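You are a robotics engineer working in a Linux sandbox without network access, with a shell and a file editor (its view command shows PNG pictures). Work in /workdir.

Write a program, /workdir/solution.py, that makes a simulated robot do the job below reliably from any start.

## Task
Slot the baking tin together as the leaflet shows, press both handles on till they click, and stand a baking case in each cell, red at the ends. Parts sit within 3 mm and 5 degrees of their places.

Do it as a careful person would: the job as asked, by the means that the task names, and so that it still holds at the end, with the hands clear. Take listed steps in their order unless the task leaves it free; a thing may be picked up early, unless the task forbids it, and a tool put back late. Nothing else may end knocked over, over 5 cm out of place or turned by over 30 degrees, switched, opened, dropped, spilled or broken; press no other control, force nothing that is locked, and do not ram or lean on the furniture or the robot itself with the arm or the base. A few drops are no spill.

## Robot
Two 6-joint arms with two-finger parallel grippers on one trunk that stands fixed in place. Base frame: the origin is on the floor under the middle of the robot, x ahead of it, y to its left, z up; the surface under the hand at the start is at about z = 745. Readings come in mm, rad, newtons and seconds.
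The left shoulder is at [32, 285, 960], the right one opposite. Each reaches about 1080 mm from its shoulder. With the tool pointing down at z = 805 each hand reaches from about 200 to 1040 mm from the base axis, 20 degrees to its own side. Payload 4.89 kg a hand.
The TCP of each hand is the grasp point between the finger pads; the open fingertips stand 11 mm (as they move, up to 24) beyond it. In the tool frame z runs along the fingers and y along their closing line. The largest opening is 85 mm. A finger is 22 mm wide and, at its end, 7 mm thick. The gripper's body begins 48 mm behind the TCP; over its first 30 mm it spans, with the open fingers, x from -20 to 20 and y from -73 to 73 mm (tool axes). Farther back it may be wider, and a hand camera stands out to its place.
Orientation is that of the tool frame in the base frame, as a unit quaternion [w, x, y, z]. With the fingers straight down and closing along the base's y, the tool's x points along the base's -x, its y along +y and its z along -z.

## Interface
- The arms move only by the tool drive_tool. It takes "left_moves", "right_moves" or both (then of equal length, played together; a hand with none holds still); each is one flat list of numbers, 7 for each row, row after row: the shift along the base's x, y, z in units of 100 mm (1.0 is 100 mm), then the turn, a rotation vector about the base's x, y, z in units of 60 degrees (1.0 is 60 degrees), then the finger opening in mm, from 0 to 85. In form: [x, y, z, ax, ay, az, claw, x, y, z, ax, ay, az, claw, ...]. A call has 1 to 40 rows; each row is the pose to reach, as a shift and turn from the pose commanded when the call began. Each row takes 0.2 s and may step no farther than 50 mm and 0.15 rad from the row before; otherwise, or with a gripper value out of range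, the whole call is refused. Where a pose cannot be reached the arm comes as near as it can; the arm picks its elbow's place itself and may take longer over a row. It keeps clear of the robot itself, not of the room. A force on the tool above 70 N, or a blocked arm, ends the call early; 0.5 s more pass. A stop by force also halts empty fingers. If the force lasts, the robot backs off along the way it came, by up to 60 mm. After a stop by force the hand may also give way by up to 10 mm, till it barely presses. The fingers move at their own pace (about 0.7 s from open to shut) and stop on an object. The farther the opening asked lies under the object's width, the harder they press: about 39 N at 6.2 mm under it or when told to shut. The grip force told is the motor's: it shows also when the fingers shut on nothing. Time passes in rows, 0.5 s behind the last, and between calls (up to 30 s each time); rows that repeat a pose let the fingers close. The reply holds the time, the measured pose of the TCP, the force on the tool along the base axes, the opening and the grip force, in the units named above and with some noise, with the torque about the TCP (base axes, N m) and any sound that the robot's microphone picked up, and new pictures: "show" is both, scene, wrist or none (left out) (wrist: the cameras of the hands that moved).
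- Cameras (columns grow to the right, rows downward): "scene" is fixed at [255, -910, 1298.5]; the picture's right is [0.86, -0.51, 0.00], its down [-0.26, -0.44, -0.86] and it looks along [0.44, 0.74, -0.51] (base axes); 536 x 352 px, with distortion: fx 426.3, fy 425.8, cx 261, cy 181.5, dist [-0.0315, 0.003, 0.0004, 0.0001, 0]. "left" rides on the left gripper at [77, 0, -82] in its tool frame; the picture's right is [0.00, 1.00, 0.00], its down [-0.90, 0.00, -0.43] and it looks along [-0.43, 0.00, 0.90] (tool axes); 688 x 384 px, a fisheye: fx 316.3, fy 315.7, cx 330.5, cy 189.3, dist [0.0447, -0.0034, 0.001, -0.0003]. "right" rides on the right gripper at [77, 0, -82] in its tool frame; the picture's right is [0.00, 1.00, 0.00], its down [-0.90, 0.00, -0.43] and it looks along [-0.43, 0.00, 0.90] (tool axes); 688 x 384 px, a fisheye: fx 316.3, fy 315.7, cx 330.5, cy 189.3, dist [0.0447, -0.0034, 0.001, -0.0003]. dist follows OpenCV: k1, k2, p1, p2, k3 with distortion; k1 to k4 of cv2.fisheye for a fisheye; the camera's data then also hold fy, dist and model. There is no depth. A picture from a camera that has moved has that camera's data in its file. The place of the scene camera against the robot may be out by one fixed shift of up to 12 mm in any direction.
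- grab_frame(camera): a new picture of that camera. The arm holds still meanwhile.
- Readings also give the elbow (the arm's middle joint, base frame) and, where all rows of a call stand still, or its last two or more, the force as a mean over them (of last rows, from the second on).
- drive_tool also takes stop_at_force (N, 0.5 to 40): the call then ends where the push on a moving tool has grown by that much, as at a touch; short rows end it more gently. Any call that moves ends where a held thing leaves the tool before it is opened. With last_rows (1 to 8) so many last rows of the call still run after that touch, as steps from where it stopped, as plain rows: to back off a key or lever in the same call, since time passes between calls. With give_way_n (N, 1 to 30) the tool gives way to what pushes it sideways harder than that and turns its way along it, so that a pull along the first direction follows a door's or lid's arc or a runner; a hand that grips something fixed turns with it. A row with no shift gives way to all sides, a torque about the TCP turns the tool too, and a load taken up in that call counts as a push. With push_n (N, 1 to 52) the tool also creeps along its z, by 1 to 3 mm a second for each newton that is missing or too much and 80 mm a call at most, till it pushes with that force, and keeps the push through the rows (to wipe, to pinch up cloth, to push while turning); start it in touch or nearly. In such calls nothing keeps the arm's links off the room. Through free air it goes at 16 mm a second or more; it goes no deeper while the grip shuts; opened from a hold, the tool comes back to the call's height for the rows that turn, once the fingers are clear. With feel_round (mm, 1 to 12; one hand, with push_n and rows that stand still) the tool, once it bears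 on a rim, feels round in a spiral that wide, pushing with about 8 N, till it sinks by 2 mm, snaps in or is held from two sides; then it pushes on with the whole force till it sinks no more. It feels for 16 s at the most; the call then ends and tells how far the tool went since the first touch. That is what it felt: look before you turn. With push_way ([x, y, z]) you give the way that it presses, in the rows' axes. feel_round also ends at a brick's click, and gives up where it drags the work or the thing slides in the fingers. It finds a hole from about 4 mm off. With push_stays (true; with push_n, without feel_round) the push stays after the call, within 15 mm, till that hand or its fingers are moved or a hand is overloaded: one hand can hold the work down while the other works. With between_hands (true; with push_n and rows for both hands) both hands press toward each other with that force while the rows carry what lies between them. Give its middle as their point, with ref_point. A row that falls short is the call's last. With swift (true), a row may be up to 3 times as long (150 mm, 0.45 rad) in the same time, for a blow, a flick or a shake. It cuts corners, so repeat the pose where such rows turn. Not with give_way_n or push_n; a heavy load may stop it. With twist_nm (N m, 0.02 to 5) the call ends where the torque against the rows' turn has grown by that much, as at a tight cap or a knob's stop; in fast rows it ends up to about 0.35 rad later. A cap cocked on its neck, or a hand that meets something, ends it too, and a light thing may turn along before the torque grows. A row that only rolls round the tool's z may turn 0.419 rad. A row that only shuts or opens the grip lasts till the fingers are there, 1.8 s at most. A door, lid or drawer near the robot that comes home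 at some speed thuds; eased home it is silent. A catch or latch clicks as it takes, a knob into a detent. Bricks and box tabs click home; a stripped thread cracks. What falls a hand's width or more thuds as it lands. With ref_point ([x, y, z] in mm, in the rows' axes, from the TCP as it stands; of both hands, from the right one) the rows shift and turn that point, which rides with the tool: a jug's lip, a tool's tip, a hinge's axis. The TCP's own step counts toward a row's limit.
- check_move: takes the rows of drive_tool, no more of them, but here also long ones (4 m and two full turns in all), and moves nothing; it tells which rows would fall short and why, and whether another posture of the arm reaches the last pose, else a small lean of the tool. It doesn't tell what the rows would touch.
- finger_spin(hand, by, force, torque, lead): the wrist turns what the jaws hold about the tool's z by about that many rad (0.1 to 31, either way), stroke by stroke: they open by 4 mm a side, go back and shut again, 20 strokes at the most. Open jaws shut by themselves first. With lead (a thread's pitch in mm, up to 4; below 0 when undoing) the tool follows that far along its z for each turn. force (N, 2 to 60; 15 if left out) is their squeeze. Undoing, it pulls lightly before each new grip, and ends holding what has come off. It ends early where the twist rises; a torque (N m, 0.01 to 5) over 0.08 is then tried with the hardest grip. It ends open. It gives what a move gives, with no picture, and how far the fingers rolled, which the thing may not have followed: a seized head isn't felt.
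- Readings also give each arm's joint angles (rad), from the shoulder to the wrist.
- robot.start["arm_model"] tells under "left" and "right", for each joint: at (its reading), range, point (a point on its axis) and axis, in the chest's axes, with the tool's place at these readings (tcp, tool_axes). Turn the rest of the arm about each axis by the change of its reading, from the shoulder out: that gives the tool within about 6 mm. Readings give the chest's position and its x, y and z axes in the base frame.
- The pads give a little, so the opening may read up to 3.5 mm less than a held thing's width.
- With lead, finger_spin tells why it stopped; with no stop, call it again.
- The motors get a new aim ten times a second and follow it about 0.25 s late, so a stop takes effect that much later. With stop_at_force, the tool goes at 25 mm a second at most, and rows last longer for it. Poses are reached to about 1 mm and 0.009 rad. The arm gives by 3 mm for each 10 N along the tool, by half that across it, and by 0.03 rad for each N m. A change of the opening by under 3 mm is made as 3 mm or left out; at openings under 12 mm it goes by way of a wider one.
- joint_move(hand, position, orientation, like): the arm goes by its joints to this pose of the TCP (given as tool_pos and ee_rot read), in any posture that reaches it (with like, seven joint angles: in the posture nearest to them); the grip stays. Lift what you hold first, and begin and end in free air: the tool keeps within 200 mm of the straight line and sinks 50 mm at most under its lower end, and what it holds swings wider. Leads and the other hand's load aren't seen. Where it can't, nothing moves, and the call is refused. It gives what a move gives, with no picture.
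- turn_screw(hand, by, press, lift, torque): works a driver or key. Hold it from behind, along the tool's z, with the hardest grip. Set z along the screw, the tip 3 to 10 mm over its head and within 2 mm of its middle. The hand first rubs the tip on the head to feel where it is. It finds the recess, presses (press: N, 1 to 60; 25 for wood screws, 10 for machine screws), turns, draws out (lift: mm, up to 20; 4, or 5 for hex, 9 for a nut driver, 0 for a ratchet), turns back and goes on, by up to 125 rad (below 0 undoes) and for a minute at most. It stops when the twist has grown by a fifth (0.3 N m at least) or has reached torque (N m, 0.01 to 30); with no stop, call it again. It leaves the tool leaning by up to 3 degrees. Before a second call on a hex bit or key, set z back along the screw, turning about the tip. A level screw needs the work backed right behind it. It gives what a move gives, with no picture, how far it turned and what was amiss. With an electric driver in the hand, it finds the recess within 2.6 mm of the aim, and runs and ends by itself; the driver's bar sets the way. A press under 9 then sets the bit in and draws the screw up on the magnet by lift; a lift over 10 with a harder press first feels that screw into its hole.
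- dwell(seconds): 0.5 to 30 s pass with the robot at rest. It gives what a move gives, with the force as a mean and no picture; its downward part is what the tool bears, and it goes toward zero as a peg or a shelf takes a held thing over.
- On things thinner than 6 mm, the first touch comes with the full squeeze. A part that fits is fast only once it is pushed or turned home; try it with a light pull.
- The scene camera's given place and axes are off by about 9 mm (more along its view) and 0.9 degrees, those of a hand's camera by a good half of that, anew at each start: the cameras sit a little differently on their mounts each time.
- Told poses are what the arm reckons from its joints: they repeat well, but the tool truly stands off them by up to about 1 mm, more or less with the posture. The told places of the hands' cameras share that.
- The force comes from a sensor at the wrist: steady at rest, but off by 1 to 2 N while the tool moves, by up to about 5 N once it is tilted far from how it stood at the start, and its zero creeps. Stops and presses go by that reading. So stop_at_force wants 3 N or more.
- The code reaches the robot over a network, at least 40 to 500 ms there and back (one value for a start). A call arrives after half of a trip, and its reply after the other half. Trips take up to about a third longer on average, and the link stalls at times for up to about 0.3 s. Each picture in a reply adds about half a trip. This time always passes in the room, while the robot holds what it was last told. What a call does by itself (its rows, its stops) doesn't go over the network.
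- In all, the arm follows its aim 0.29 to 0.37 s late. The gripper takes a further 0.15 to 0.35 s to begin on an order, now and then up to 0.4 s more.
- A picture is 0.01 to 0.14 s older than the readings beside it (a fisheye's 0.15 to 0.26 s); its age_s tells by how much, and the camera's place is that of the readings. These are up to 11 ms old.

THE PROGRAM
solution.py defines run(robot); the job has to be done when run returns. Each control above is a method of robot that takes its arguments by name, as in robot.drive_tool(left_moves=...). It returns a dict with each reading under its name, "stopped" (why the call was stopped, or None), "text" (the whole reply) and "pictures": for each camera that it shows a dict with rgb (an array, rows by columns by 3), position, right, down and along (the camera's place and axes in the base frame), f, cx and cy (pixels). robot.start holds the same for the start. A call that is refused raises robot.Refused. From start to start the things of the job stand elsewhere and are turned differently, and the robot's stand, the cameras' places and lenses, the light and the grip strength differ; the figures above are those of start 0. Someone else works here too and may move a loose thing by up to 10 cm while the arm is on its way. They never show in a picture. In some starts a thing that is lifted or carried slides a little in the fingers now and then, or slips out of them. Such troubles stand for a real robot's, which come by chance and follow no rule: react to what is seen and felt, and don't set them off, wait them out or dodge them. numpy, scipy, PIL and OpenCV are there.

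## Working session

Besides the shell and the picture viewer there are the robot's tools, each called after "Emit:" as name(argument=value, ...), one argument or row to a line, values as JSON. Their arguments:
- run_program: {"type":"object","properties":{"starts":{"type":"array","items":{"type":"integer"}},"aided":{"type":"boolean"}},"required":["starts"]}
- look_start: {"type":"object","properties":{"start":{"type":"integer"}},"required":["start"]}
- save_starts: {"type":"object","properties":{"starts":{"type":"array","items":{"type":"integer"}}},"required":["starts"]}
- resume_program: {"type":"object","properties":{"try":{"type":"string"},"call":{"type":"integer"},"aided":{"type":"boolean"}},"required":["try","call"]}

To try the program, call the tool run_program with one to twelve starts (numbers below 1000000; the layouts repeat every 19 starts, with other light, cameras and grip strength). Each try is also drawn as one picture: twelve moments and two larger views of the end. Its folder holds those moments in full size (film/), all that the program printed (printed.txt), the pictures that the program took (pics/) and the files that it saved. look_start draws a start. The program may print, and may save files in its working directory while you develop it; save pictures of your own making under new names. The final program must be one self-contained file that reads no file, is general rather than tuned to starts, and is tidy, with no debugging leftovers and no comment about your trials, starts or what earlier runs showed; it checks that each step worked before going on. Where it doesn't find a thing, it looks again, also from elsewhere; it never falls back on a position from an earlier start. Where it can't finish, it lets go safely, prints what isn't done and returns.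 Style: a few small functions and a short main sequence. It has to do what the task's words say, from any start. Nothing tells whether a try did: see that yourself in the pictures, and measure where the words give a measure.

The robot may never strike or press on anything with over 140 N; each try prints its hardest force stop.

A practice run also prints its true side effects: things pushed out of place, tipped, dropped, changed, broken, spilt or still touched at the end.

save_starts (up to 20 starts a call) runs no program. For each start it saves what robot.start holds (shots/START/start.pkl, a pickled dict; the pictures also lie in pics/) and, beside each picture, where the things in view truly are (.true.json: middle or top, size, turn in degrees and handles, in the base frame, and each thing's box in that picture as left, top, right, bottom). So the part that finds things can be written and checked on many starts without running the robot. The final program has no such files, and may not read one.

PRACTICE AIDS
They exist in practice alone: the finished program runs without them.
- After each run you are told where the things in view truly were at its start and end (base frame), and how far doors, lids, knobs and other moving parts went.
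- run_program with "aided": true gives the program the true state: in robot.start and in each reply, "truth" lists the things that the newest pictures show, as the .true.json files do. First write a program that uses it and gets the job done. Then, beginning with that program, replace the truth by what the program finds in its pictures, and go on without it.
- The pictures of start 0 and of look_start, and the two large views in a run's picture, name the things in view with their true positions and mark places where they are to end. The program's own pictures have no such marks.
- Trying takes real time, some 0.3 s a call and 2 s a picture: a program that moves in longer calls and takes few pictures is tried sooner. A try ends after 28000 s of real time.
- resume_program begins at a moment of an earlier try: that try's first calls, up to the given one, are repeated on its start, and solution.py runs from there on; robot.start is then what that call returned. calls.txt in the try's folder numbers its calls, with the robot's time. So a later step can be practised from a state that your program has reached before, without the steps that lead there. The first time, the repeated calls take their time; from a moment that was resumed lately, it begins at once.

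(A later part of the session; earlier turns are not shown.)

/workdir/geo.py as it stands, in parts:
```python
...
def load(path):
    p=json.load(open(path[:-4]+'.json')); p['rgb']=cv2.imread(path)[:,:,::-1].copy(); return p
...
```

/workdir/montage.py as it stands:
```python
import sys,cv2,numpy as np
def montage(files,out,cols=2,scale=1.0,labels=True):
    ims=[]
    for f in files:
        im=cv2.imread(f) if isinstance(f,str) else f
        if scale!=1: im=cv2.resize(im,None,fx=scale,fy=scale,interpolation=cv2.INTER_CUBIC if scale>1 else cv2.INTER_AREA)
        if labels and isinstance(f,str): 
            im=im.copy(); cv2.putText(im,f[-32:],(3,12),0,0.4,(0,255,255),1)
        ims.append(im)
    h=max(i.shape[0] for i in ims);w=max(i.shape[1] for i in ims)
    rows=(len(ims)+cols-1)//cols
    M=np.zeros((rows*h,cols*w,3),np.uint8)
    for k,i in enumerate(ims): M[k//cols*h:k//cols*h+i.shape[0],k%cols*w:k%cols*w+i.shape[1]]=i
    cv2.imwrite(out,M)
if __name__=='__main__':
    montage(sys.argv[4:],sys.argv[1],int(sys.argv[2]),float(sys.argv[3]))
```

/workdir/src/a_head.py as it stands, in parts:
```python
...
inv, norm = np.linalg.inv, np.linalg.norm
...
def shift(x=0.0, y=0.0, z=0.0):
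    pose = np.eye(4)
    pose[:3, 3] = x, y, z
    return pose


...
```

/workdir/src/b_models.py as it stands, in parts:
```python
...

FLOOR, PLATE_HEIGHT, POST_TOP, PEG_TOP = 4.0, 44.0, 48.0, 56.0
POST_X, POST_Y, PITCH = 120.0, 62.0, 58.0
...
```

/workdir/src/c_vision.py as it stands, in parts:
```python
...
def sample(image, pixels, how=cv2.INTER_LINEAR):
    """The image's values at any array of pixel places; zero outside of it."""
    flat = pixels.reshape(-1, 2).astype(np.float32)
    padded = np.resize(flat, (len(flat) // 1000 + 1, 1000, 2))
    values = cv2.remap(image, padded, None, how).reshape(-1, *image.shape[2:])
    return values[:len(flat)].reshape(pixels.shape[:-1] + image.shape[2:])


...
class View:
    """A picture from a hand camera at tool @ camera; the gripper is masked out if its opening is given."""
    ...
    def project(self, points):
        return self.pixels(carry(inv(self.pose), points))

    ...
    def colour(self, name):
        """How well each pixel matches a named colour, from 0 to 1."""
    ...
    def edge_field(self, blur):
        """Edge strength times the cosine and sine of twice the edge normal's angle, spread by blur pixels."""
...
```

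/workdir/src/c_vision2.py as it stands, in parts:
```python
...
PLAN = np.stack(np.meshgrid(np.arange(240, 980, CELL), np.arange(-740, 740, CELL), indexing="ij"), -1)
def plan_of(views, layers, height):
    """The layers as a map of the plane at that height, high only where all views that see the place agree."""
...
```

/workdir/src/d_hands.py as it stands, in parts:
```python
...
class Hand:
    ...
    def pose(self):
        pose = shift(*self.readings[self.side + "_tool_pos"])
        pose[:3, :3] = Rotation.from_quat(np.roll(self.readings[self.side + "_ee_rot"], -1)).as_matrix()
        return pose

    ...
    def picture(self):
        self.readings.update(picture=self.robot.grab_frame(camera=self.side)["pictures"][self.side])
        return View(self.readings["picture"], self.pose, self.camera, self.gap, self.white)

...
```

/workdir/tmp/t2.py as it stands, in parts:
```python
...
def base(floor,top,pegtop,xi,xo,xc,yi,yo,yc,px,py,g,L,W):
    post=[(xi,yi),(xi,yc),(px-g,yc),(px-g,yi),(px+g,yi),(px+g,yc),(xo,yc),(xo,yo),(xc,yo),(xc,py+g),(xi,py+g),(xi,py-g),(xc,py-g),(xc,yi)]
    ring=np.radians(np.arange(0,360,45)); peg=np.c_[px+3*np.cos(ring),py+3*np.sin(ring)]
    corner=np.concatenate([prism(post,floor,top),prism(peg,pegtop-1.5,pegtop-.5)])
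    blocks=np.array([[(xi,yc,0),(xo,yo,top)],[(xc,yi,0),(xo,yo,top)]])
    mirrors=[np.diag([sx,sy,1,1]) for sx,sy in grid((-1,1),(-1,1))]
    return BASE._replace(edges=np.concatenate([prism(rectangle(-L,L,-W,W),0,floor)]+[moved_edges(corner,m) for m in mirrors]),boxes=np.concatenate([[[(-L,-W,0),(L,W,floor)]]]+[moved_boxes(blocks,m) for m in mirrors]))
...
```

Emit:
run_program(
  starts=[0,1,2,3,5,6,8,10,11,13,14,15],
  aided=true,
)

```text
start 0: the program ran to its end; ended at 84 s after 35 calls; force stops 0; side effects: none; picture: runs/007_start0/film.png
truly, at the start (base frame, mm): tin base middle [687.0, -166.0, 773.0], turned -92.0 degrees; long tin wall middle [743.0, 145.0, 777.0], turned -90.0 degrees; long tin wall middle [821.0, 145.0, 777.0], turned -90.0 degrees; short tin wall middle [548.0, 145.0, 777.0], turned -90.0 degrees; short tin wall middle [626.0, 145.0, 777.0], turned -90.0 degrees; long divider middle [782.0, 145.0, 777.0], turned -90.0 degrees; short divider middle [587.0, 145.0, 777.0], turned -90.0 degrees; short divider middle [665.0, 145.0, 777.0], turned -90.0 degrees; short divider middle [704.0, 145.0, 777.0], turned -90.0 degrees; red baking case middle [554.0, -354.0, 783.0], turned 13.0 degrees; red baking case middle [653.0, -460.0, 783.0], turned 74.0 degrees; cream baking case middle [566.0, -470.0, 783.0], turned -85.0 degrees; cream baking case middle [641.0, -383.0, 783.0], turned -91.0 degrees; cream baking case middle [647.0, -553.0, 783.0], turned -88.0 degrees; cream baking case middle [713.0, -374.0, 783.0], turned -161.0 degrees; red baking case middle [569.0, -555.0, 783.0], turned -91.0 degrees
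truly, at the end (base frame, mm): tin base middle [687.0, -166.0, 773.0], turned -92.0 degrees; long tin wall middle [743.0, 145.0, 777.0], turned -90.0 degrees; long tin wall middle [821.0, 145.0, 777.0], turned -90.0 degrees; short tin wall middle [548.0, 145.0, 777.0], turned -90.0 degrees; short tin wall middle [626.0, 145.0, 777.0], turned -90.0 degrees; long divider middle [782.0, 145.0, 777.0], turned -90.0 degrees; short divider middle [587.0, 145.0, 777.0], turned -90.0 degrees; short divider middle [665.0, 145.0, 777.0], turned -90.0 degrees; short divider middle [704.0, 145.0, 777.0], turned -90.0 degrees; red baking case middle [554.0, -354.0, 783.0], turned 13.0 degrees; red baking case middle [653.0, -460.0, 783.0], turned 74.0 degrees; cream baking case middle [566.0, -470.0, 783.0], turned -85.0 degrees; cream baking case middle [641.0, -383.0, 783.0], turned -91.0 degrees; cream baking case middle [647.0, -553.0, 783.0], turned -88.0 degrees; cream baking case middle [713.0, -374.0, 783.0], turned -161.0 degrees; red baking case middle [569.0, -555.0, 783.0], turned -91.0 degrees
0.596486653886853 (683.01 -158.87 746.05 | yaw 88.31 lean 0.00)
left calibrated [-0. -0.  0.  0. -0.  0.] 0.1936996474657633 0.6986205866153816 (687.55 -165.83 743.45 | yaw 88.24 lean 0.00)
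0.648045579850711 (687.51 -173.66 743.67 | yaw 87.80 lean 0.00)
right calibrated [ 0. -0.  0. -0.  0. -0.] 0.13749833763628772 0.7036444405130784 (686.85 -165.59 743.93 | yaw 88.26 lean 0.00)
calls 35 real 104 cpu 12

start 1: the program ran to its end; ended at 142 s after 65 calls; force stops 0; side effects: none; picture: runs/007_start1/film.png
truly, at the start (base frame, mm): tin base middle [563.0, -4.0, 773.0], turned 180.0 degrees; long tin wall middle [594.0, 292.0, 777.0], turned -93.0 degrees; long tin wall middle [672.0, 288.0, 777.0], turned -93.0 degrees; short tin wall middle [400.0, 302.0, 777.0], turned -93.0 degrees; short tin wall middle [478.0, 298.0, 777.0], turned -93.0 degrees; long divider middle [633.0, 290.0, 777.0], turned -93.0 degrees; short divider middle [439.0, 300.0, 777.0], turned -93.0 degrees; short divider middle [516.0, 296.0, 777.0], turned -93.0 degrees; short divider middle [555.0, 294.0, 777.0], turned -93.0 degrees; red baking case middle [410.0, -189.0, 783.0], turned 80.0 degrees; red baking case middle [493.0, -305.0, 783.0], turned -90.0 degrees; cream baking case middle [401.0, -278.0, 783.0], turned -127.0 degrees; cream baking case middle [493.0, -195.0, 783.0], turned -175.0 degrees; cream baking case middle [493.0, -390.0, 783.0], turned -90.0 degrees; cream baking case middle [590.0, -235.0, 783.0], turned -91.0 degrees; red baking case middle [415.0, -390.0, 783.0], turned -93.0 degrees
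truly, at the end (base frame, mm): tin base middle [563.0, -4.0, 773.0], turned 180.0 degrees; long tin wall middle [594.0, 292.0, 777.0], turned -93.0 degrees; long tin wall middle [672.0, 288.0, 777.0], turned -93.0 degrees; short tin wall middle [400.0, 302.0, 777.0], turned -93.0 degrees; short tin wall middle [478.0, 298.0, 777.0], turned -93.0 degrees; long divider middle [633.0, 290.0, 777.0], turned -93.0 degrees; short divider middle [439.0, 300.0, 777.0], turned -93.0 degrees; short divider middle [516.0, 296.0, 777.0], turned -93.0 degrees; short divider middle [555.0, 294.0, 777.0], turned -93.0 degrees; red baking case middle [410.0, -189.0, 783.0], turned 80.0 degrees; red baking case middle [493.0, -305.0, 783.0], turned -90.0 degrees; cream baking case middle [401.0, -278.0, 783.0], turned -127.0 degrees; cream baking case middle [493.0, -195.0, 783.0], turned -175.0 degrees; cream baking case middle [493.0, -390.0, 783.0], turned -90.0 degrees; cream baking case middle [590.0, -235.0, 783.0], turned -91.0 degrees; red baking case middle [415.0, -390.0, 783.0], turned -93.0 degrees
0.7165246549434217 (561.42 -2.38 758.72 | yaw -0.75 lean 0.00)
left calibrated [ 0.  0.  0.  0. -0.  0.] 0.16826129815244428 0.7468380653896414 (563.46 -4.79 744.55 | yaw -0.24 lean 0.00)
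0.6020318002626716 (570.46 -14.74 741.81 | yaw -0.10 lean 0.00)
right calibrated [ 0. -0. -0. -0. -0.  0.] 0.18427912039878436 0.6797545351097298 (562.96 -5.12 743.75 | yaw -0.24 lean 0.00)
45 0 50 L [-0.2   0.36  0.36  0.    0.   -0.  ] [0.19, 0.337, 0.0, 1.906, 2.426, 0.805, 0.265] 
0.4128722822164575 [ 0.3   0.18  0.22  0.    0.   -0.  ] [0.201, 0.237, 0.0, 2.037, 2.47, 0.805, 0.284] 
45 0 -50 L [-0.5  -0.14 -0.04  0.    0.   -0.  ] [0.234, 0.161, 0.0, 2.157, 2.543, 0.813, 0.323] 
0.1561218939251317 [ 0.1   0.08 -0.08  0.    0.   -0.  ] [0.201, 0.236, 0.0, 2.037, 2.471, 0.805, 0.284] 
row 1 steps farther than a row can; nothing moved
row 1 steps farther than a row can; nothing moved
90 0 50 L [-0.7 -0.3 -0.3 -0.   0.   0. ] [-0.002, 0.552, 0.0, 1.789, 0.815, 0.002, -1.522] 
14.967631743198385 [ -1.1  -14.9    0.9   -0.01   0.     0.01] [0.007, 0.417, 0.0, 2.117, 1.695, 0.007, -0.836] 
90 0 -50 L [-0.4  0.  -0.3 -0.   0.   0. ] [-0.003, 0.382, 0.0, 2.08, 0.934, 0.002, -1.527] 
0.4242640687119128 [-0.1 -0.1  0.4  0.   0.   0. ] [0.038, 0.482, 0.0, 1.908, 0.826, -0.038, -1.564] 
calls 63 real 163 cpu 12

start 2: the program ran to its end; ended at 88 s after 35 calls; force stops 0; side effects: none; picture: runs/007_start2/film.png
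truly, at the start (base frame, mm): tin base middle [608.0, -116.0, 773.0], turned -37.0 degrees; long tin wall middle [693.0, 195.0, 777.0], turned -90.0 degrees; long tin wall middle [771.0, 195.0, 777.0], turned -90.0 degrees; short tin wall middle [498.0, 195.0, 777.0], turned -90.0 degrees; short tin wall middle [576.0, 195.0, 777.0], turned -90.0 degrees; long divider middle [732.0, 195.0, 777.0], turned -90.0 degrees; short divider middle [537.0, 195.0, 777.0], turned -90.0 degrees; short divider middle [615.0, 195.0, 777.0], turned -90.0 degrees; short divider middle [654.0, 195.0, 777.0], turned -90.0 degrees; red baking case middle [482.0, -332.0, 783.0], turned -124.0 degrees; red baking case middle [642.0, -411.0, 783.0], turned -180.0 degrees; cream baking case middle [523.0, -417.0, 783.0], turned -86.0 degrees; cream baking case middle [584.0, -336.0, 783.0], turned -175.0 degrees; cream baking case middle [615.0, -506.0, 783.0], turned 149.0 degrees; cream baking case middle [684.0, -343.0, 783.0], turned -86.0 degrees; red baking case middle [526.0, -502.0, 783.0], turned -92.0 degrees
truly, at the end (base frame, mm): tin base middle [608.0, -116.0, 773.0], turned -37.0 degrees; long tin wall middle [693.0, 195.0, 777.0], turned -90.0 degrees; long tin wall middle [771.0, 195.0, 777.0], turned -90.0 degrees; short tin wall middle [498.0, 195.0, 777.0], turned -90.0 degrees; short tin wall middle [576.0, 195.0, 777.0], turned -90.0 degrees; long divider middle [732.0, 195.0, 777.0], turned -90.0 degrees; short divider middle [537.0, 195.0, 777.0], turned -90.0 degrees; short divider middle [615.0, 195.0, 777.0], turned -90.0 degrees; short divider middle [654.0, 195.0, 777.0], turned -90.0 degrees; red baking case middle [482.0, -332.0, 783.0], turned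 -124.0 degrees; red baking case middle [642.0, -411.0, 783.0], turned -180.0 degrees; cream baking case middle [523.0, -417.0, 783.0], turned -86.0 degrees; cream baking case middle [584.0, -336.0, 783.0], turned -175.0 degrees; cream baking case middle [615.0, -506.0, 783.0], turned 149.0 degrees; cream baking case middle [684.0, -343.0, 783.0], turned -86.0 degrees; red baking case middle [526.0, -502.0, 783.0], turned -92.0 degrees
0.7045504472032239 (602.02 -106.20 744.58 | yaw -36.98 lean 0.00)
left calibrated [0. 0. 0. 0. 0. 0.] 0.2496978262957441 0.693203639464568 (606.74 -114.94 743.74 | yaw -36.90 lean 0.00)
0.5268550115507281 (598.71 -118.51 729.43 | yaw -37.23 lean 0.00)
right calibrated [ 0. -0.  0.  0.  0.  0.] 0.20806601059653929 0.6473138370756074 (607.48 -116.35 742.77 | yaw -36.93 lean 0.00)
calls 35 real 108 cpu 13

start 3: the program ran to its end; ended at 91 s after 35 calls; force stops 0; side effects: none; picture: runs/007_start3/film.png
truly, at the start (base frame, mm): tin base middle [483.0, 40.0, 773.0], turned 115.0 degrees; long tin wall middle [594.0, 345.0, 777.0], turned -90.0 degrees; long tin wall middle [672.0, 345.0, 777.0], turned -90.0 degrees; short tin wall middle [399.0, 345.0, 777.0], turned -90.0 degrees; short tin wall middle [477.0, 345.0, 777.0], turned -90.0 degrees; long divider middle [633.0, 345.0, 777.0], turned -90.0 degrees; short divider middle [438.0, 345.0, 777.0], turned -90.0 degrees; short divider middle [516.0, 345.0, 777.0], turned -90.0 degrees; short divider middle [555.0, 345.0, 777.0], turned -90.0 degrees; red baking case middle [415.0, -170.0, 783.0], turned -93.0 degrees; red baking case middle [493.0, -255.0, 783.0], turned -90.0 degrees; cream baking case middle [385.0, -250.0, 783.0], turned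 -174.0 degrees; cream baking case middle [493.0, -170.0, 783.0], turned -93.0 degrees; cream baking case middle [493.0, -340.0, 783.0], turned -90.0 degrees; cream baking case middle [564.0, -181.0, 783.0], turned 36.0 degrees; red baking case middle [408.0, -350.0, 783.0], turned 84.0 degrees
truly, at the end (base frame, mm): tin base middle [483.0, 40.0, 773.0], turned 115.0 degrees; long tin wall middle [594.0, 345.0, 777.0], turned -90.0 degrees; long tin wall middle [672.0, 345.0, 777.0], turned -90.0 degrees; short tin wall middle [399.0, 345.0, 777.0], turned -90.0 degrees; short tin wall middle [477.0, 345.0, 777.0], turned -90.0 degrees; long divider middle [633.0, 345.0, 777.0], turned -90.0 degrees; short divider middle [438.0, 345.0, 777.0], turned -90.0 degrees; short divider middle [516.0, 345.0, 777.0], turned -90.0 degrees; short divider middle [555.0, 345.0, 777.0], turned -90.0 degrees; red baking case middle [415.0, -170.0, 783.0], turned -93.0 degrees; red baking case middle [493.0, -255.0, 783.0], turned -90.0 degrees; cream baking case middle [385.0, -250.0, 783.0], turned -174.0 degrees; cream baking case middle [493.0, -170.0, 783.0], turned -93.0 degrees; cream baking case middle [493.0, -340.0, 783.0], turned -90.0 degrees; cream baking case middle [564.0, -181.0, 783.0], turned 36.0 degrees; red baking case middle [408.0, -350.0, 783.0], turned 84.0 degrees
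0.7372251115339877 (485.37 38.21 744.18 | yaw -64.87 lean 0.00)
left calibrated [ 0. -0.  0. -0.  0. -0.] 0.16943796462488336 0.7249864536449998 (483.65 40.28 744.14 | yaw -64.81 lean 0.00)
0.5623044678162853 (491.41 42.37 743.11 | yaw -65.09 lean 0.00)
right calibrated [-0. -0.  0.  0.  0.  0.] 0.19097147436914952 0.6520296517078266 (482.59 40.25 743.27 | yaw -64.64 lean 0.00)
calls 35 real 105 cpu 12

start 5: the program ran to its end; ended at 96 s after 35 calls; force stops 0; side effects: none; picture: runs/007_start5/film.png
truly, at the start (base frame, mm): tin base middle [502.0, -61.0, 773.0], turned -173.0 degrees; long tin wall middle [594.0, 245.0, 777.0], turned -90.0 degrees; long tin wall middle [672.0, 245.0, 777.0], turned -90.0 degrees; short tin wall middle [399.0, 245.0, 777.0], turned -90.0 degrees; short tin wall middle [477.0, 245.0, 777.0], turned -90.0 degrees; long divider middle [633.0, 245.0, 777.0], turned -90.0 degrees; short divider middle [438.0, 245.0, 777.0], turned -90.0 degrees; short divider middle [516.0, 245.0, 777.0], turned -90.0 degrees; short divider middle [555.0, 245.0, 777.0], turned -90.0 degrees; red baking case middle [413.0, -241.0, 783.0], turned -114.0 degrees; red baking case middle [493.0, -355.0, 783.0], turned -90.0 degrees; cream baking case middle [415.0, -355.0, 783.0], turned -87.0 degrees; cream baking case middle [493.0, -270.0, 783.0], turned -93.0 degrees; cream baking case middle [497.0, -428.0, 783.0], turned 22.0 degrees; cream baking case middle [577.0, -285.0, 783.0], turned -87.0 degrees; red baking case middle [415.0, -440.0, 783.0], turned -93.0 degrees
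truly, at the end (base frame, mm): tin base middle [502.0, -61.0, 773.0], turned -173.0 degrees; long tin wall middle [594.0, 245.0, 777.0], turned -90.0 degrees; long tin wall middle [672.0, 245.0, 777.0], turned -90.0 degrees; short tin wall middle [399.0, 245.0, 777.0], turned -90.0 degrees; short tin wall middle [477.0, 245.0, 777.0], turned -90.0 degrees; long divider middle [633.0, 245.0, 777.0], turned -90.0 degrees; short divider middle [438.0, 245.0, 777.0], turned -90.0 degrees; short divider middle [516.0, 245.0, 777.0], turned -90.0 degrees; short divider middle [555.0, 245.0, 777.0], turned -90.0 degrees; red baking case middle [413.0, -241.0, 783.0], turned -114.0 degrees; red baking case middle [493.0, -355.0, 783.0], turned -90.0 degrees; cream baking case middle [415.0, -355.0, 783.0], turned -87.0 degrees; cream baking case middle [493.0, -270.0, 783.0], turned -93.0 degrees; cream baking case middle [497.0, -428.0, 783.0], turned 22.0 degrees; cream baking case middle [577.0, -285.0, 783.0], turned -87.0 degrees; red baking case middle [415.0, -440.0, 783.0], turned -93.0 degrees
0.7152648244721251 (498.75 -55.03 736.62 | yaw 7.08 lean 0.00)
left calibrated [-0. -0.  0. -0. -0. -0.] 0.12197618374115393 0.7432307479123567 (501.53 -60.60 743.91 | yaw 7.24 lean 0.00)
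0.6162361401224633 (507.96 -55.32 742.75 | yaw 7.63 lean 0.00)
right calibrated [ 0.  0.  0. -0.  0.  0.] 0.10281982265706802 0.7667862896657972 (501.71 -60.85 744.17 | yaw 7.20 lean 0.00)
calls 35 real 107 cpu 13

start 6: the program ran to its end; ended at 83 s after 35 calls; force stops 0; side effects: none; picture: runs/007_start6/film.png
truly, at the start (base frame, mm): tin base middle [579.0, -4.0, 773.0], turned 151.0 degrees; long tin wall middle [644.0, 295.0, 777.0], turned -90.0 degrees; long tin wall middle [722.0, 295.0, 777.0], turned -90.0 degrees; short tin wall middle [449.0, 295.0, 777.0], turned -90.0 degrees; short tin wall middle [527.0, 295.0, 777.0], turned -90.0 degrees; long divider middle [683.0, 295.0, 777.0], turned -90.0 degrees; short divider middle [488.0, 295.0, 777.0], turned -90.0 degrees; short divider middle [566.0, 295.0, 777.0], turned -90.0 degrees; short divider middle [605.0, 295.0, 777.0], turned -90.0 degrees; red baking case middle [475.0, -249.0, 783.0], turned 1.0 degrees; red baking case middle [542.0, -320.0, 783.0], turned -88.0 degrees; cream baking case middle [464.0, -323.0, 783.0], turned -85.0 degrees; cream baking case middle [539.0, -235.0, 783.0], turned -91.0 degrees; cream baking case middle [545.0, -405.0, 783.0], turned -88.0 degrees; cream baking case middle [623.0, -246.0, 783.0], turned -85.0 degrees; red baking case middle [467.0, -408.0, 783.0], turned -91.0 degrees
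truly, at the end (base frame, mm): tin base middle [579.0, -4.0, 773.0], turned 151.0 degrees; long tin wall middle [644.0, 295.0, 777.0], turned -90.0 degrees; long tin wall middle [722.0, 295.0, 777.0], turned -90.0 degrees; short tin wall middle [449.0, 295.0, 777.0], turned -90.0 degrees; short tin wall middle [527.0, 295.0, 777.0], turned -90.0 degrees; long divider middle [683.0, 295.0, 777.0], turned -90.0 degrees; short divider middle [488.0, 295.0, 777.0], turned -90.0 degrees; short divider middle [566.0, 295.0, 777.0], turned -90.0 degrees; short divider middle [605.0, 295.0, 777.0], turned -90.0 degrees; red baking case middle [475.0, -249.0, 783.0], turned 1.0 degrees; red baking case middle [542.0, -320.0, 783.0], turned -88.0 degrees; cream baking case middle [464.0, -323.0, 783.0], turned -85.0 degrees; cream baking case middle [539.0, -235.0, 783.0], turned -91.0 degrees; cream baking case middle [545.0, -405.0, 783.0], turned -88.0 degrees; cream baking case middle [623.0, -246.0, 783.0], turned -85.0 degrees; red baking case middle [467.0, -408.0, 783.0], turned -91.0 degrees
0.739599201668521 (575.97 -4.60 739.46 | yaw -28.35 lean 0.00)
left calibrated [-0. -0.  0. -0.  0.  0.] 0.1432202293365492 0.7527862639011916 (578.74 -4.60 743.62 | yaw -28.49 lean 0.00)
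0.5793177427771505 (576.13 1.47 751.57 | yaw -27.89 lean 0.00)
right calibrated [ 0.  0.  0.  0. -0. -0.] 0.1315754412568424 0.7084061693337363 (578.49 -4.82 743.69 | yaw -28.54 lean 0.00)
calls 35 real 104 cpu 13

start 8: the program ran to its end; ended at 83 s after 35 calls; force stops 0; side effects: none; picture: runs/007_start8/film.png
truly, at the start (base frame, mm): tin base middle [616.0, 1.0, 773.0], turned -91.0 degrees; long tin wall middle [644.0, 300.0, 777.0], turned -89.0 degrees; long tin wall middle [722.0, 302.0, 777.0], turned -89.0 degrees; short tin wall middle [449.0, 296.0, 777.0], turned -89.0 degrees; short tin wall middle [527.0, 297.0, 777.0], turned -89.0 degrees; long divider middle [683.0, 301.0, 777.0], turned -89.0 degrees; short divider middle [488.0, 296.0, 777.0], turned -89.0 degrees; short divider middle [566.0, 298.0, 777.0], turned -89.0 degrees; short divider middle [605.0, 299.0, 777.0], turned -89.0 degrees; red baking case middle [483.0, -129.0, 767.0], turned 165.0 degrees; red baking case middle [546.0, -287.0, 783.0], turned 77.0 degrees; cream baking case middle [429.0, -304.0, 783.0], turned -64.0 degrees; cream baking case middle [544.0, -215.0, 783.0], turned -93.0 degrees; cream baking case middle [544.0, -385.0, 783.0], turned -90.0 degrees; cream baking case middle [639.0, -202.0, 783.0], turned -136.0 degrees; red baking case middle [466.0, -385.0, 783.0], turned -93.0 degrees
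truly, at the end (base frame, mm): tin base middle [616.0, 1.0, 773.0], turned -91.0 degrees; long tin wall middle [644.0, 300.0, 777.0], turned -89.0 degrees; long tin wall middle [722.0, 302.0, 777.0], turned -89.0 degrees; short tin wall middle [449.0, 296.0, 777.0], turned -89.0 degrees; short tin wall middle [527.0, 297.0, 777.0], turned -89.0 degrees; long divider middle [683.0, 301.0, 777.0], turned -89.0 degrees; short divider middle [488.0, 296.0, 777.0], turned -89.0 degrees; short divider middle [566.0, 298.0, 777.0], turned -89.0 degrees; short divider middle [605.0, 299.0, 777.0], turned -89.0 degrees; red baking case middle [483.0, -129.0, 767.0], turned 165.0 degrees; red baking case middle [546.0, -287.0, 783.0], turned 77.0 degrees; cream baking case middle [429.0, -304.0, 783.0], turned -64.0 degrees; cream baking case middle [544.0, -215.0, 783.0], turned -93.0 degrees; cream baking case middle [544.0, -385.0, 783.0], turned -90.0 degrees; cream baking case middle [639.0, -202.0, 783.0], turned -136.0 degrees; red baking case middle [466.0, -385.0, 783.0], turned -93.0 degrees
0.6422689251130103 (615.60 -0.28 745.59 | yaw 88.85 lean 0.00)
left calibrated [-0.  0. -0.  0.  0.  0.] 0.11371873837772739 0.7136612853870604 (616.27 1.16 743.57 | yaw 89.03 lean 0.00)
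0.740841453835541 (619.71 1.49 742.02 | yaw 88.91 lean 0.00)
right calibrated [-0. -0.  0. -0. -0. -0.] 0.21366685247900818 0.7457727437596638 (615.47 1.20 744.28 | yaw 89.02 lean 0.00)
calls 35 real 109 cpu 13

start 10: the program ran to its end; ended at 77 s after 35 calls; force stops 0; side effects: none; picture: runs/007_start10/film.png
truly, at the start (base frame, mm): tin base middle [588.0, -76.0, 773.0], turned 19.0 degrees; long tin wall middle [643.0, 195.0, 777.0], turned -90.0 degrees; long tin wall middle [721.0, 195.0, 777.0], turned -90.0 degrees; short tin wall middle [448.0, 195.0, 777.0], turned -90.0 degrees; short tin wall middle [526.0, 195.0, 777.0], turned -90.0 degrees; long divider middle [682.0, 195.0, 777.0], turned -90.0 degrees; short divider middle [487.0, 195.0, 777.0], turned -90.0 degrees; short divider middle [565.0, 195.0, 777.0], turned -90.0 degrees; short divider middle [604.0, 195.0, 777.0], turned -90.0 degrees; red baking case middle [439.0, -321.0, 783.0], turned -150.0 degrees; red baking case middle [543.0, -405.0, 783.0], turned -90.0 degrees; cream baking case middle [465.0, -405.0, 783.0], turned -87.0 degrees; cream baking case middle [524.0, -292.0, 783.0], turned -146.0 degrees; cream baking case middle [531.0, -483.0, 783.0], turned 101.0 degrees; cream baking case middle [623.0, -314.0, 783.0], turned -57.0 degrees; red baking case middle [465.0, -490.0, 783.0], turned -93.0 degrees
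truly, at the end (base frame, mm): tin base middle [588.0, -76.0, 773.0], turned 19.0 degrees; long tin wall middle [643.0, 195.0, 777.0], turned -90.0 degrees; long tin wall middle [721.0, 195.0, 777.0], turned -90.0 degrees; short tin wall middle [448.0, 195.0, 777.0], turned -90.0 degrees; short tin wall middle [526.0, 195.0, 777.0], turned -90.0 degrees; long divider middle [682.0, 195.0, 777.0], turned -90.0 degrees; short divider middle [487.0, 195.0, 777.0], turned -90.0 degrees; short divider middle [565.0, 195.0, 777.0], turned -90.0 degrees; short divider middle [604.0, 195.0, 777.0], turned -90.0 degrees; red baking case middle [439.0, -321.0, 783.0], turned -150.0 degrees; red baking case middle [543.0, -405.0, 783.0], turned -90.0 degrees; cream baking case middle [465.0, -405.0, 783.0], turned -87.0 degrees; cream baking case middle [524.0, -292.0, 783.0], turned -146.0 degrees; cream baking case middle [531.0, -483.0, 783.0], turned 101.0 degrees; cream baking case middle [623.0, -314.0, 783.0], turned -57.0 degrees; red baking case middle [465.0, -490.0, 783.0], turned -93.0 degrees
0.6446358605702326 (580.47 -82.12 750.77 | yaw 18.27 lean 0.00)
left calibrated [ 0. -0.  0.  0. -0.  0.] 0.1548523324168798 0.7175022619489786 (588.30 -76.74 744.54 | yaw 18.51 lean 0.00)
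0.6425118966182387 (583.75 -82.80 748.68 | yaw 19.08 lean 0.00)
right calibrated [ 0. -0.  0. -0.  0.  0.] 0.12028016402726394 0.7250734970749101 (588.36 -76.09 743.33 | yaw 18.63 lean 0.00)
calls 35 real 98 cpu 13

start 11: the program ran to its end; ended at 81 s after 35 calls; force stops 0; side effects: none; picture: runs/007_start11/film.png
truly, at the start (base frame, mm): tin base middle [469.0, -104.0, 773.0], turned 3.0 degrees; long tin wall middle [543.0, 195.0, 777.0], turned -90.0 degrees; long tin wall middle [621.0, 195.0, 777.0], turned -90.0 degrees; short tin wall middle [348.0, 195.0, 777.0], turned -90.0 degrees; short tin wall middle [426.0, 195.0, 777.0], turned -90.0 degrees; long divider middle [582.0, 195.0, 777.0], turned -90.0 degrees; short divider middle [387.0, 195.0, 777.0], turned -90.0 degrees; short divider middle [465.0, 195.0, 777.0], turned -90.0 degrees; short divider middle [504.0, 195.0, 777.0], turned -90.0 degrees; red baking case middle [331.0, -261.0, 779.0], turned -8.0 degrees; red baking case middle [417.0, -399.0, 783.0], turned 54.0 degrees; cream baking case middle [335.0, -415.0, 783.0], turned -131.0 degrees; cream baking case middle [443.0, -320.0, 783.0], turned -93.0 degrees; cream baking case middle [431.0, -502.0, 783.0], turned -91.0 degrees; cream baking case middle [527.0, -263.0, 779.0], turned -68.0 degrees; red baking case middle [336.0, -490.0, 783.0], turned -6.0 degrees
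truly, at the end (base frame, mm): tin base middle [469.0, -104.0, 773.0], turned 3.0 degrees; long tin wall middle [543.0, 195.0, 777.0], turned -90.0 degrees; long tin wall middle [621.0, 195.0, 777.0], turned -90.0 degrees; short tin wall middle [348.0, 195.0, 777.0], turned -90.0 degrees; short tin wall middle [426.0, 195.0, 777.0], turned -90.0 degrees; long divider middle [582.0, 195.0, 777.0], turned -90.0 degrees; short divider middle [387.0, 195.0, 777.0], turned -90.0 degrees; short divider middle [465.0, 195.0, 777.0], turned -90.0 degrees; short divider middle [504.0, 195.0, 777.0], turned -90.0 degrees; red baking case middle [331.0, -261.0, 779.0], turned -8.0 degrees; red baking case middle [417.0, -399.0, 783.0], turned 54.0 degrees; cream baking case middle [335.0, -415.0, 783.0], turned -131.0 degrees; cream baking case middle [443.0, -320.0, 783.0], turned -93.0 degrees; cream baking case middle [431.0, -502.0, 783.0], turned -91.0 degrees; cream baking case middle [527.0, -263.0, 779.0], turned -68.0 degrees; red baking case middle [336.0, -490.0, 783.0], turned -6.0 degrees
0.715030637371857 (471.61 -108.90 753.83 | yaw 2.96 lean 0.00)
left calibrated [0. 0. 0. 0. 0. 0.] 0.10955566707606579 0.7806473840896745 (470.40 -104.05 744.95 | yaw 3.42 lean 0.00)
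0.6512348467445912 (472.07 -111.44 745.93 | yaw 3.55 lean 0.00)
right calibrated [ 0. -0.  0. -0.  0. -0.] 0.12773486199623107 0.7169269506956105 (468.72 -103.73 743.71 | yaw 3.46 lean 0.00)
calls 35 real 101 cpu 13

start 13: the program ran to its end; ended at 85 s after 35 calls; force stops 0; side effects: none; picture: runs/007_start13/film.png
truly, at the start (base frame, mm): tin base middle [700.0, -60.0, 773.0], turned -90.0 degrees; long tin wall middle [743.0, 245.0, 777.0], turned -90.0 degrees; long tin wall middle [821.0, 245.0, 777.0], turned -90.0 degrees; short tin wall middle [548.0, 245.0, 777.0], turned -90.0 degrees; short tin wall middle [626.0, 245.0, 777.0], turned -90.0 degrees; long divider middle [782.0, 245.0, 777.0], turned -90.0 degrees; short divider middle [587.0, 245.0, 777.0], turned -90.0 degrees; short divider middle [665.0, 245.0, 777.0], turned -90.0 degrees; short divider middle [704.0, 245.0, 777.0], turned -90.0 degrees; red baking case middle [560.0, -231.0, 783.0], turned -139.0 degrees; red baking case middle [643.0, -355.0, 783.0], turned -90.0 degrees; cream baking case middle [573.0, -366.0, 783.0], turned -109.0 degrees; cream baking case middle [643.0, -270.0, 783.0], turned -93.0 degrees; cream baking case middle [654.0, -464.0, 783.0], turned -37.0 degrees; cream baking case middle [742.0, -279.0, 783.0], turned -115.0 degrees; red baking case middle [565.0, -440.0, 783.0], turned -93.0 degrees
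truly, at the end (base frame, mm): tin base middle [700.0, -60.0, 773.0], turned -90.0 degrees; long tin wall middle [743.0, 245.0, 777.0], turned -90.0 degrees; long tin wall middle [821.0, 245.0, 777.0], turned -90.0 degrees; short tin wall middle [548.0, 245.0, 777.0], turned -90.0 degrees; short tin wall middle [626.0, 245.0, 777.0], turned -90.0 degrees; long divider middle [782.0, 245.0, 777.0], turned -90.0 degrees; short divider middle [587.0, 245.0, 777.0], turned -90.0 degrees; short divider middle [665.0, 245.0, 777.0], turned -90.0 degrees; short divider middle [704.0, 245.0, 777.0], turned -90.0 degrees; red baking case middle [560.0, -231.0, 783.0], turned -139.0 degrees; red baking case middle [643.0, -355.0, 783.0], turned -90.0 degrees; cream baking case middle [573.0, -366.0, 783.0], turned -109.0 degrees; cream baking case middle [643.0, -270.0, 783.0], turned -93.0 degrees; cream baking case middle [654.0, -464.0, 783.0], turned -37.0 degrees; cream baking case middle [742.0, -279.0, 783.0], turned -115.0 degrees; red baking case middle [565.0, -440.0, 783.0], turned -93.0 degrees
0.5860132412347877 (704.65 -62.20 748.67 | yaw -89.89 lean 0.00)
left calibrated [-0.  0. -0.  0. -0.  0.] 0.14453984120950736 0.7096910733712323 (700.02 -60.60 743.38 | yaw -89.97 lean 0.00)
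0.6008539472440524 (701.11 -61.28 739.35 | yaw -90.46 lean 0.00)
right calibrated [-0.  0. -0. -0. -0.  0.] 0.1283844252518378 0.6951313709978091 (699.88 -59.69 743.77 | yaw -89.94 lean 0.00)
calls 35 real 103 cpu 13

start 14: the program ran to its end; ended at 97 s after 35 calls; force stops 0; side effects: none; picture: runs/007_start14/film.png
truly, at the start (base frame, mm): tin base middle [685.0, -115.0, 773.0], turned -19.0 degrees; long tin wall middle [744.0, 195.0, 777.0], turned -90.0 degrees; long tin wall middle [822.0, 195.0, 777.0], turned -90.0 degrees; short tin wall middle [549.0, 195.0, 777.0], turned -90.0 degrees; short tin wall middle [627.0, 195.0, 777.0], turned -90.0 degrees; long divider middle [783.0, 195.0, 777.0], turned -90.0 degrees; short divider middle [588.0, 195.0, 777.0], turned -90.0 degrees; short divider middle [666.0, 195.0, 777.0], turned -90.0 degrees; short divider middle [705.0, 195.0, 777.0], turned -90.0 degrees; red baking case middle [530.0, -328.0, 783.0], turned 150.0 degrees; red baking case middle [643.0, -405.0, 783.0], turned -90.0 degrees; cream baking case middle [583.0, -410.0, 783.0], turned -89.0 degrees; cream baking case middle [607.0, -291.0, 783.0], turned -74.0 degrees; cream baking case middle [643.0, -490.0, 783.0], turned -90.0 degrees; cream baking case middle [727.0, -335.0, 783.0], turned -87.0 degrees; red baking case middle [565.0, -490.0, 783.0], turned -93.0 degrees
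truly, at the end (base frame, mm): tin base middle [685.0, -115.0, 773.0], turned -19.0 degrees; long tin wall middle [744.0, 195.0, 777.0], turned -90.0 degrees; long tin wall middle [822.0, 195.0, 777.0], turned -90.0 degrees; short tin wall middle [549.0, 195.0, 777.0], turned -90.0 degrees; short tin wall middle [627.0, 195.0, 777.0], turned -90.0 degrees; long divider middle [783.0, 195.0, 777.0], turned -90.0 degrees; short divider middle [588.0, 195.0, 777.0], turned -90.0 degrees; short divider middle [666.0, 195.0, 777.0], turned -90.0 degrees; short divider middle [705.0, 195.0, 777.0], turned -90.0 degrees; red baking case middle [530.0, -328.0, 783.0], turned 150.0 degrees; red baking case middle [643.0, -405.0, 783.0], turned -90.0 degrees; cream baking case middle [583.0, -410.0, 783.0], turned -89.0 degrees; cream baking case middle [607.0, -291.0, 783.0], turned -74.0 degrees; cream baking case middle [643.0, -490.0, 783.0], turned -90.0 degrees; cream baking case middle [727.0, -335.0, 783.0], turned -87.0 degrees; red baking case middle [565.0, -490.0, 783.0], turned -93.0 degrees
0.5466846628236111 (688.74 -115.74 734.48 | yaw -18.78 lean 0.00)
left calibrated [ 0.  0.  0. -0.  0.  0.] 0.17051718753998557 0.6814485463298471 (685.17 -115.02 743.20 | yaw -18.83 lean 0.00)
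0.621547648498177 (684.32 -112.03 740.56 | yaw -19.28 lean 0.00)
right calibrated [0. 0. 0. 0. 0. 0.] 0.19894577238031275 0.7615134393747011 (685.62 -115.06 744.66 | yaw -18.90 lean 0.00)
calls 35 real 120 cpu 13

start 15: the program ran to its end; ended at 84 s after 35 calls; force stops 0; side effects: none; picture: runs/007_start15/film.png
truly, at the start (base frame, mm): tin base middle [712.0, 36.0, 773.0], turned -6.0 degrees; long tin wall middle [744.0, 295.0, 777.0], turned -90.0 degrees; long tin wall middle [822.0, 295.0, 777.0], turned -90.0 degrees; short tin wall middle [549.0, 295.0, 777.0], turned -90.0 degrees; short tin wall middle [627.0, 295.0, 777.0], turned -90.0 degrees; long divider middle [783.0, 295.0, 777.0], turned -90.0 degrees; short divider middle [588.0, 295.0, 777.0], turned -90.0 degrees; short divider middle [666.0, 295.0, 777.0], turned -90.0 degrees; short divider middle [705.0, 295.0, 777.0], turned -90.0 degrees; red baking case middle [527.0, -164.0, 779.0], turned 21.0 degrees; red baking case middle [643.0, -305.0, 783.0], turned -90.0 degrees; cream baking case middle [565.0, -305.0, 783.0], turned -87.0 degrees; cream baking case middle [630.0, -203.0, 783.0], turned 66.0 degrees; cream baking case middle [657.0, -369.0, 783.0], turned 103.0 degrees; cream baking case middle [727.0, -235.0, 783.0], turned -87.0 degrees; red baking case middle [534.0, -374.0, 783.0], turned -29.0 degrees
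truly, at the end (base frame, mm): tin base middle [712.0, 36.0, 773.0], turned -6.0 degrees; long tin wall middle [744.0, 295.0, 777.0], turned -90.0 degrees; long tin wall middle [822.0, 295.0, 777.0], turned -90.0 degrees; short tin wall middle [549.0, 295.0, 777.0], turned -90.0 degrees; short tin wall middle [627.0, 295.0, 777.0], turned -90.0 degrees; long divider middle [783.0, 295.0, 777.0], turned -90.0 degrees; short divider middle [588.0, 295.0, 777.0], turned -90.0 degrees; short divider middle [666.0, 295.0, 777.0], turned -90.0 degrees; short divider middle [705.0, 295.0, 777.0], turned -90.0 degrees; red baking case middle [527.0, -164.0, 779.0], turned 21.0 degrees; red baking case middle [643.0, -305.0, 783.0], turned -90.0 degrees; cream baking case middle [565.0, -305.0, 783.0], turned -87.0 degrees; cream baking case middle [630.0, -203.0, 783.0], turned 66.0 degrees; cream baking case middle [657.0, -369.0, 783.0], turned 103.0 degrees; cream baking case middle [727.0, -235.0, 783.0], turned -87.0 degrees; red baking case middle [534.0, -374.0, 783.0], turned -29.0 degrees
0.6216545003754242 (706.18 43.66 740.58 | yaw -6.33 lean 0.00)
left calibrated [ 0. -0.  0.  0.  0.  0.] 0.13936758498232393 0.7062115278297673 (713.21 35.50 744.14 | yaw -6.10 lean 0.00)
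0.6943646858698364 (719.00 34.94 754.20 | yaw -6.48 lean 0.00)
right calibrated [ 0.  0. -0.  0.  0. -0.] 0.08830414547190912 0.7778052747813979 (712.44 35.53 744.23 | yaw -6.11 lean 0.00)
calls 35 real 101 cpu 13
```

```bash
cd /workdir; sed -i 's/^FLOOR, PLATE_HEIGHT, POST_TOP, PEG_TOP = 4.0, 44.0, 48.0, 56.0/FLOOR, PLATE_HEIGHT, POST_TOP, PEG_TOP = 3.0, 44.0, 47.0, 56.0/' src/b_models.py
cat >> dev.py <<'E'
def surveyed(s,h):
    d=pickle.load(open(f'/workdir/runs/007_start{s}/survey.pkl','rb'))[h]
    return [View(p,t,d['camera'],g,d['white']) for p,t,g in d['views']], shift(z=.9)@d['base']
SURVEYS=[0,1,2,3,5,6,8,10,11,13,14,15]
E
python3 - <<'E'
exec(open('/workdir/dev.py').read())
ims=[]
for s in SURVEYS:
    V=surveyed(s,'left')[0]+surveyed(s,'right')[0]
    P=np.dstack([PLAN,np.full(PLAN.shape[:2],765.)]); acc=0;W=0
    for v in V:
        at=v.project(P); d=norm(P[...,:2]-v.pose[:2,3],axis=2); w=sample(v.clear,at)/(d+30)**6
        acc=acc+sample(v.picture['rgb'].astype(np.float32),at)*w[...,None]; W=W+w
    ims.append((acc/(W[...,None]+1e-30))[::-1,::-1,::-1].astype(np.uint8))
montage(ims,'tmp/a.png',3,1.2)
fs=sorted(glob.glob('runs/007_start1/pics/*scene.png'))[1:3]; montage(fs,'tmp/b.png',2)
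E
```

```text
(no output)
```

View /workdir/tmp/a.png

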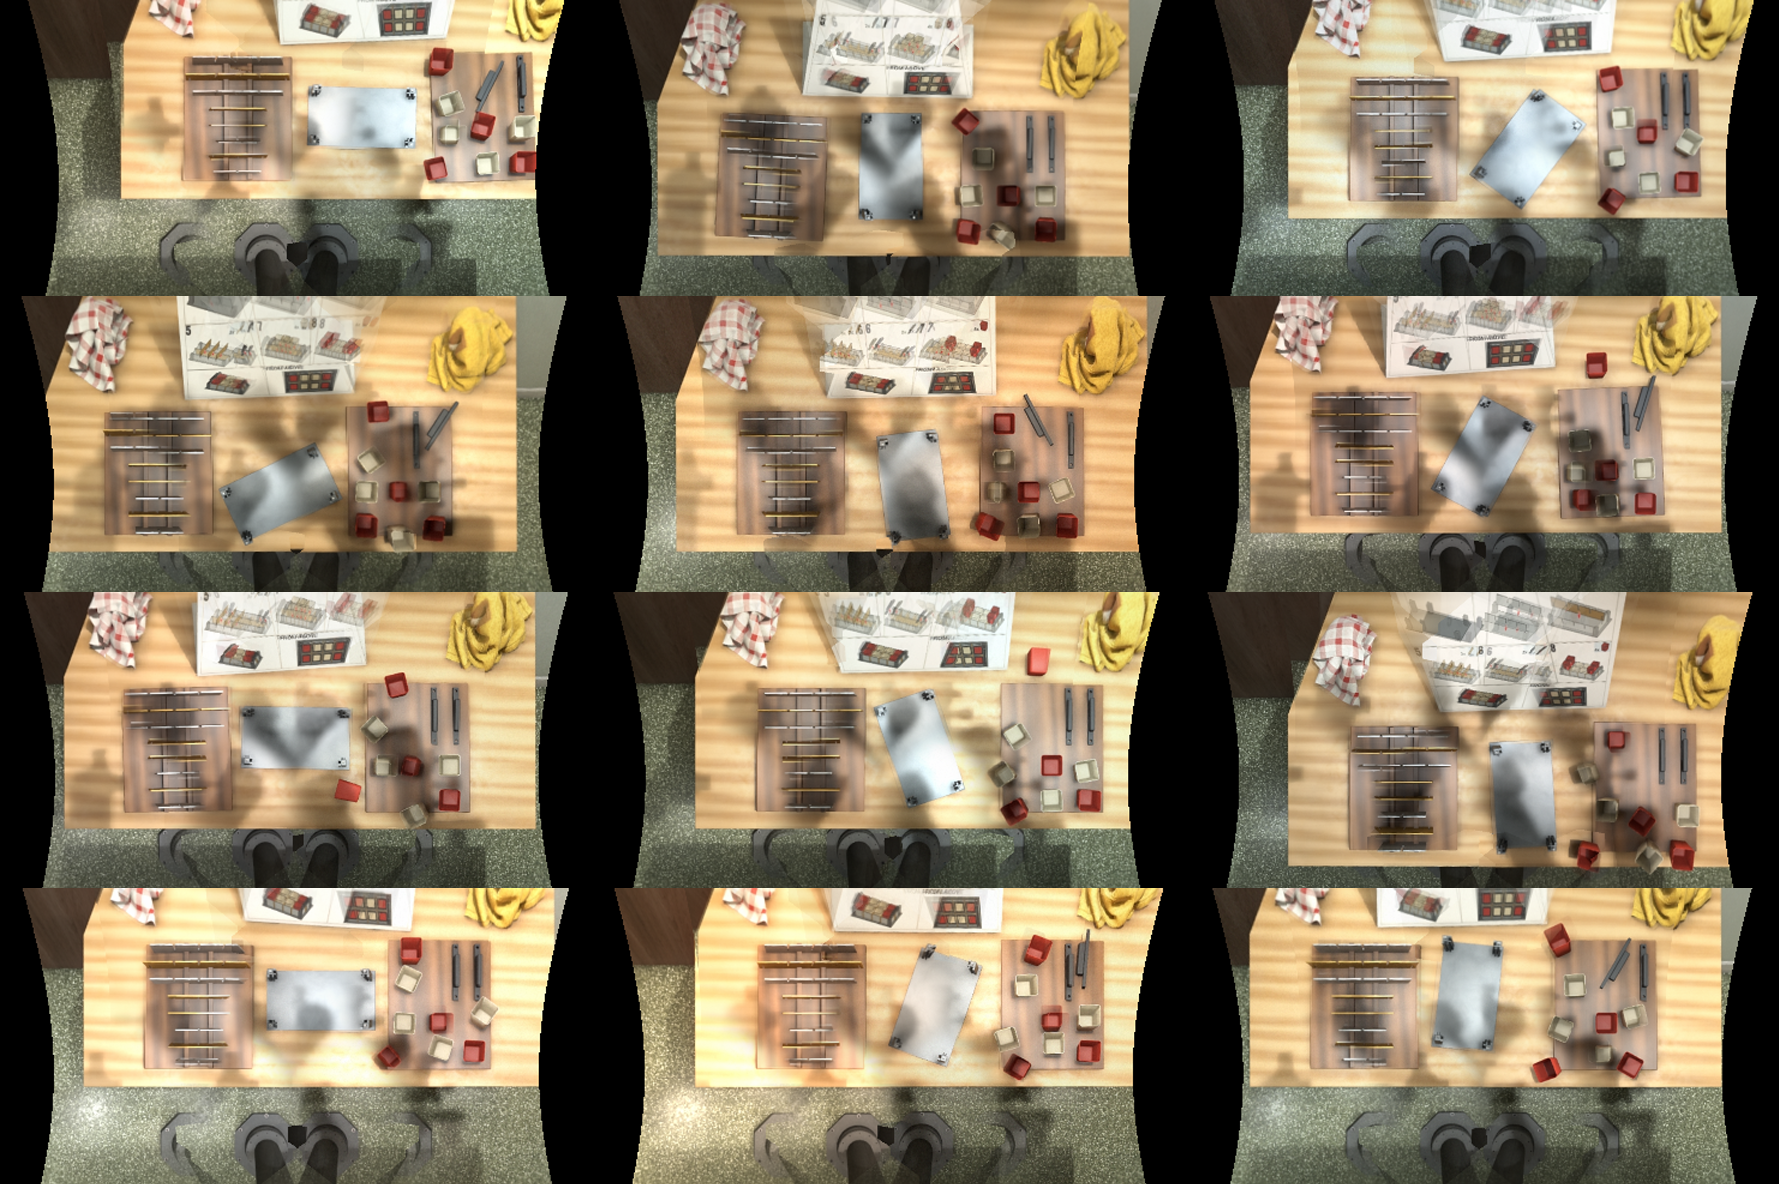

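View /workdir/tmp/b.png

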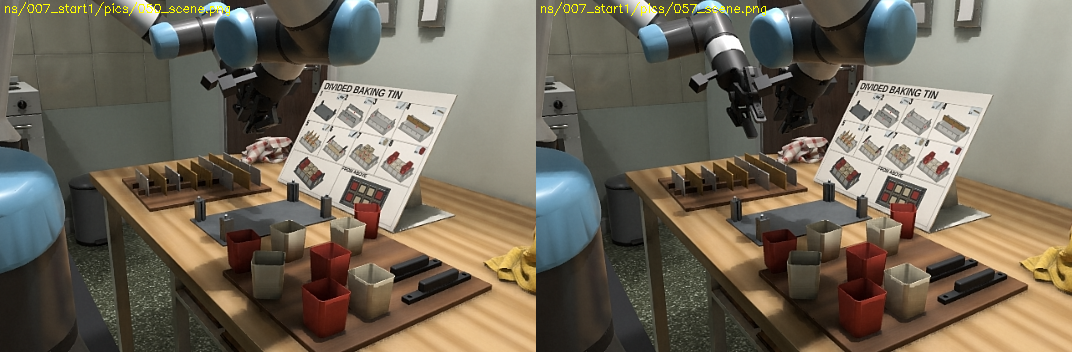

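```bash
cd /workdir; cat > tmp/t8.py <<'E'
exec(open('/workdir/dev.py').read())
def table_top(views, table):
    wood = plan_of(views, [view.colour("wood") for view in views], table)
    return wood
ims=[]
for s in [0,5,11,14]:
    V=surveyed(s,'left')[0]+surveyed(s,'right')[0]; z=surveyed(s,'left')[1][2,3]
    L=lambda n,h: plan_of(V,[v.colour(n) for v in V],z+h)
    E=lambda h: plan_of(V,[norm(v.edge_field(1),axis=2) for v in V],z+h)
    ims+=[(np.dstack(c)*255).clip(0,255).astype(np.uint8)[::-1,::-1] for c in [(L('black',14),L('wood',0),L('red',38)),(L('cream',38),L('grey',10),L('gold',10)),(E(54),)*3]]
montage(ims,'tmp/a.png',3,1.2)
E
python3 tmp/t8.py
```

```text
(no output)
```

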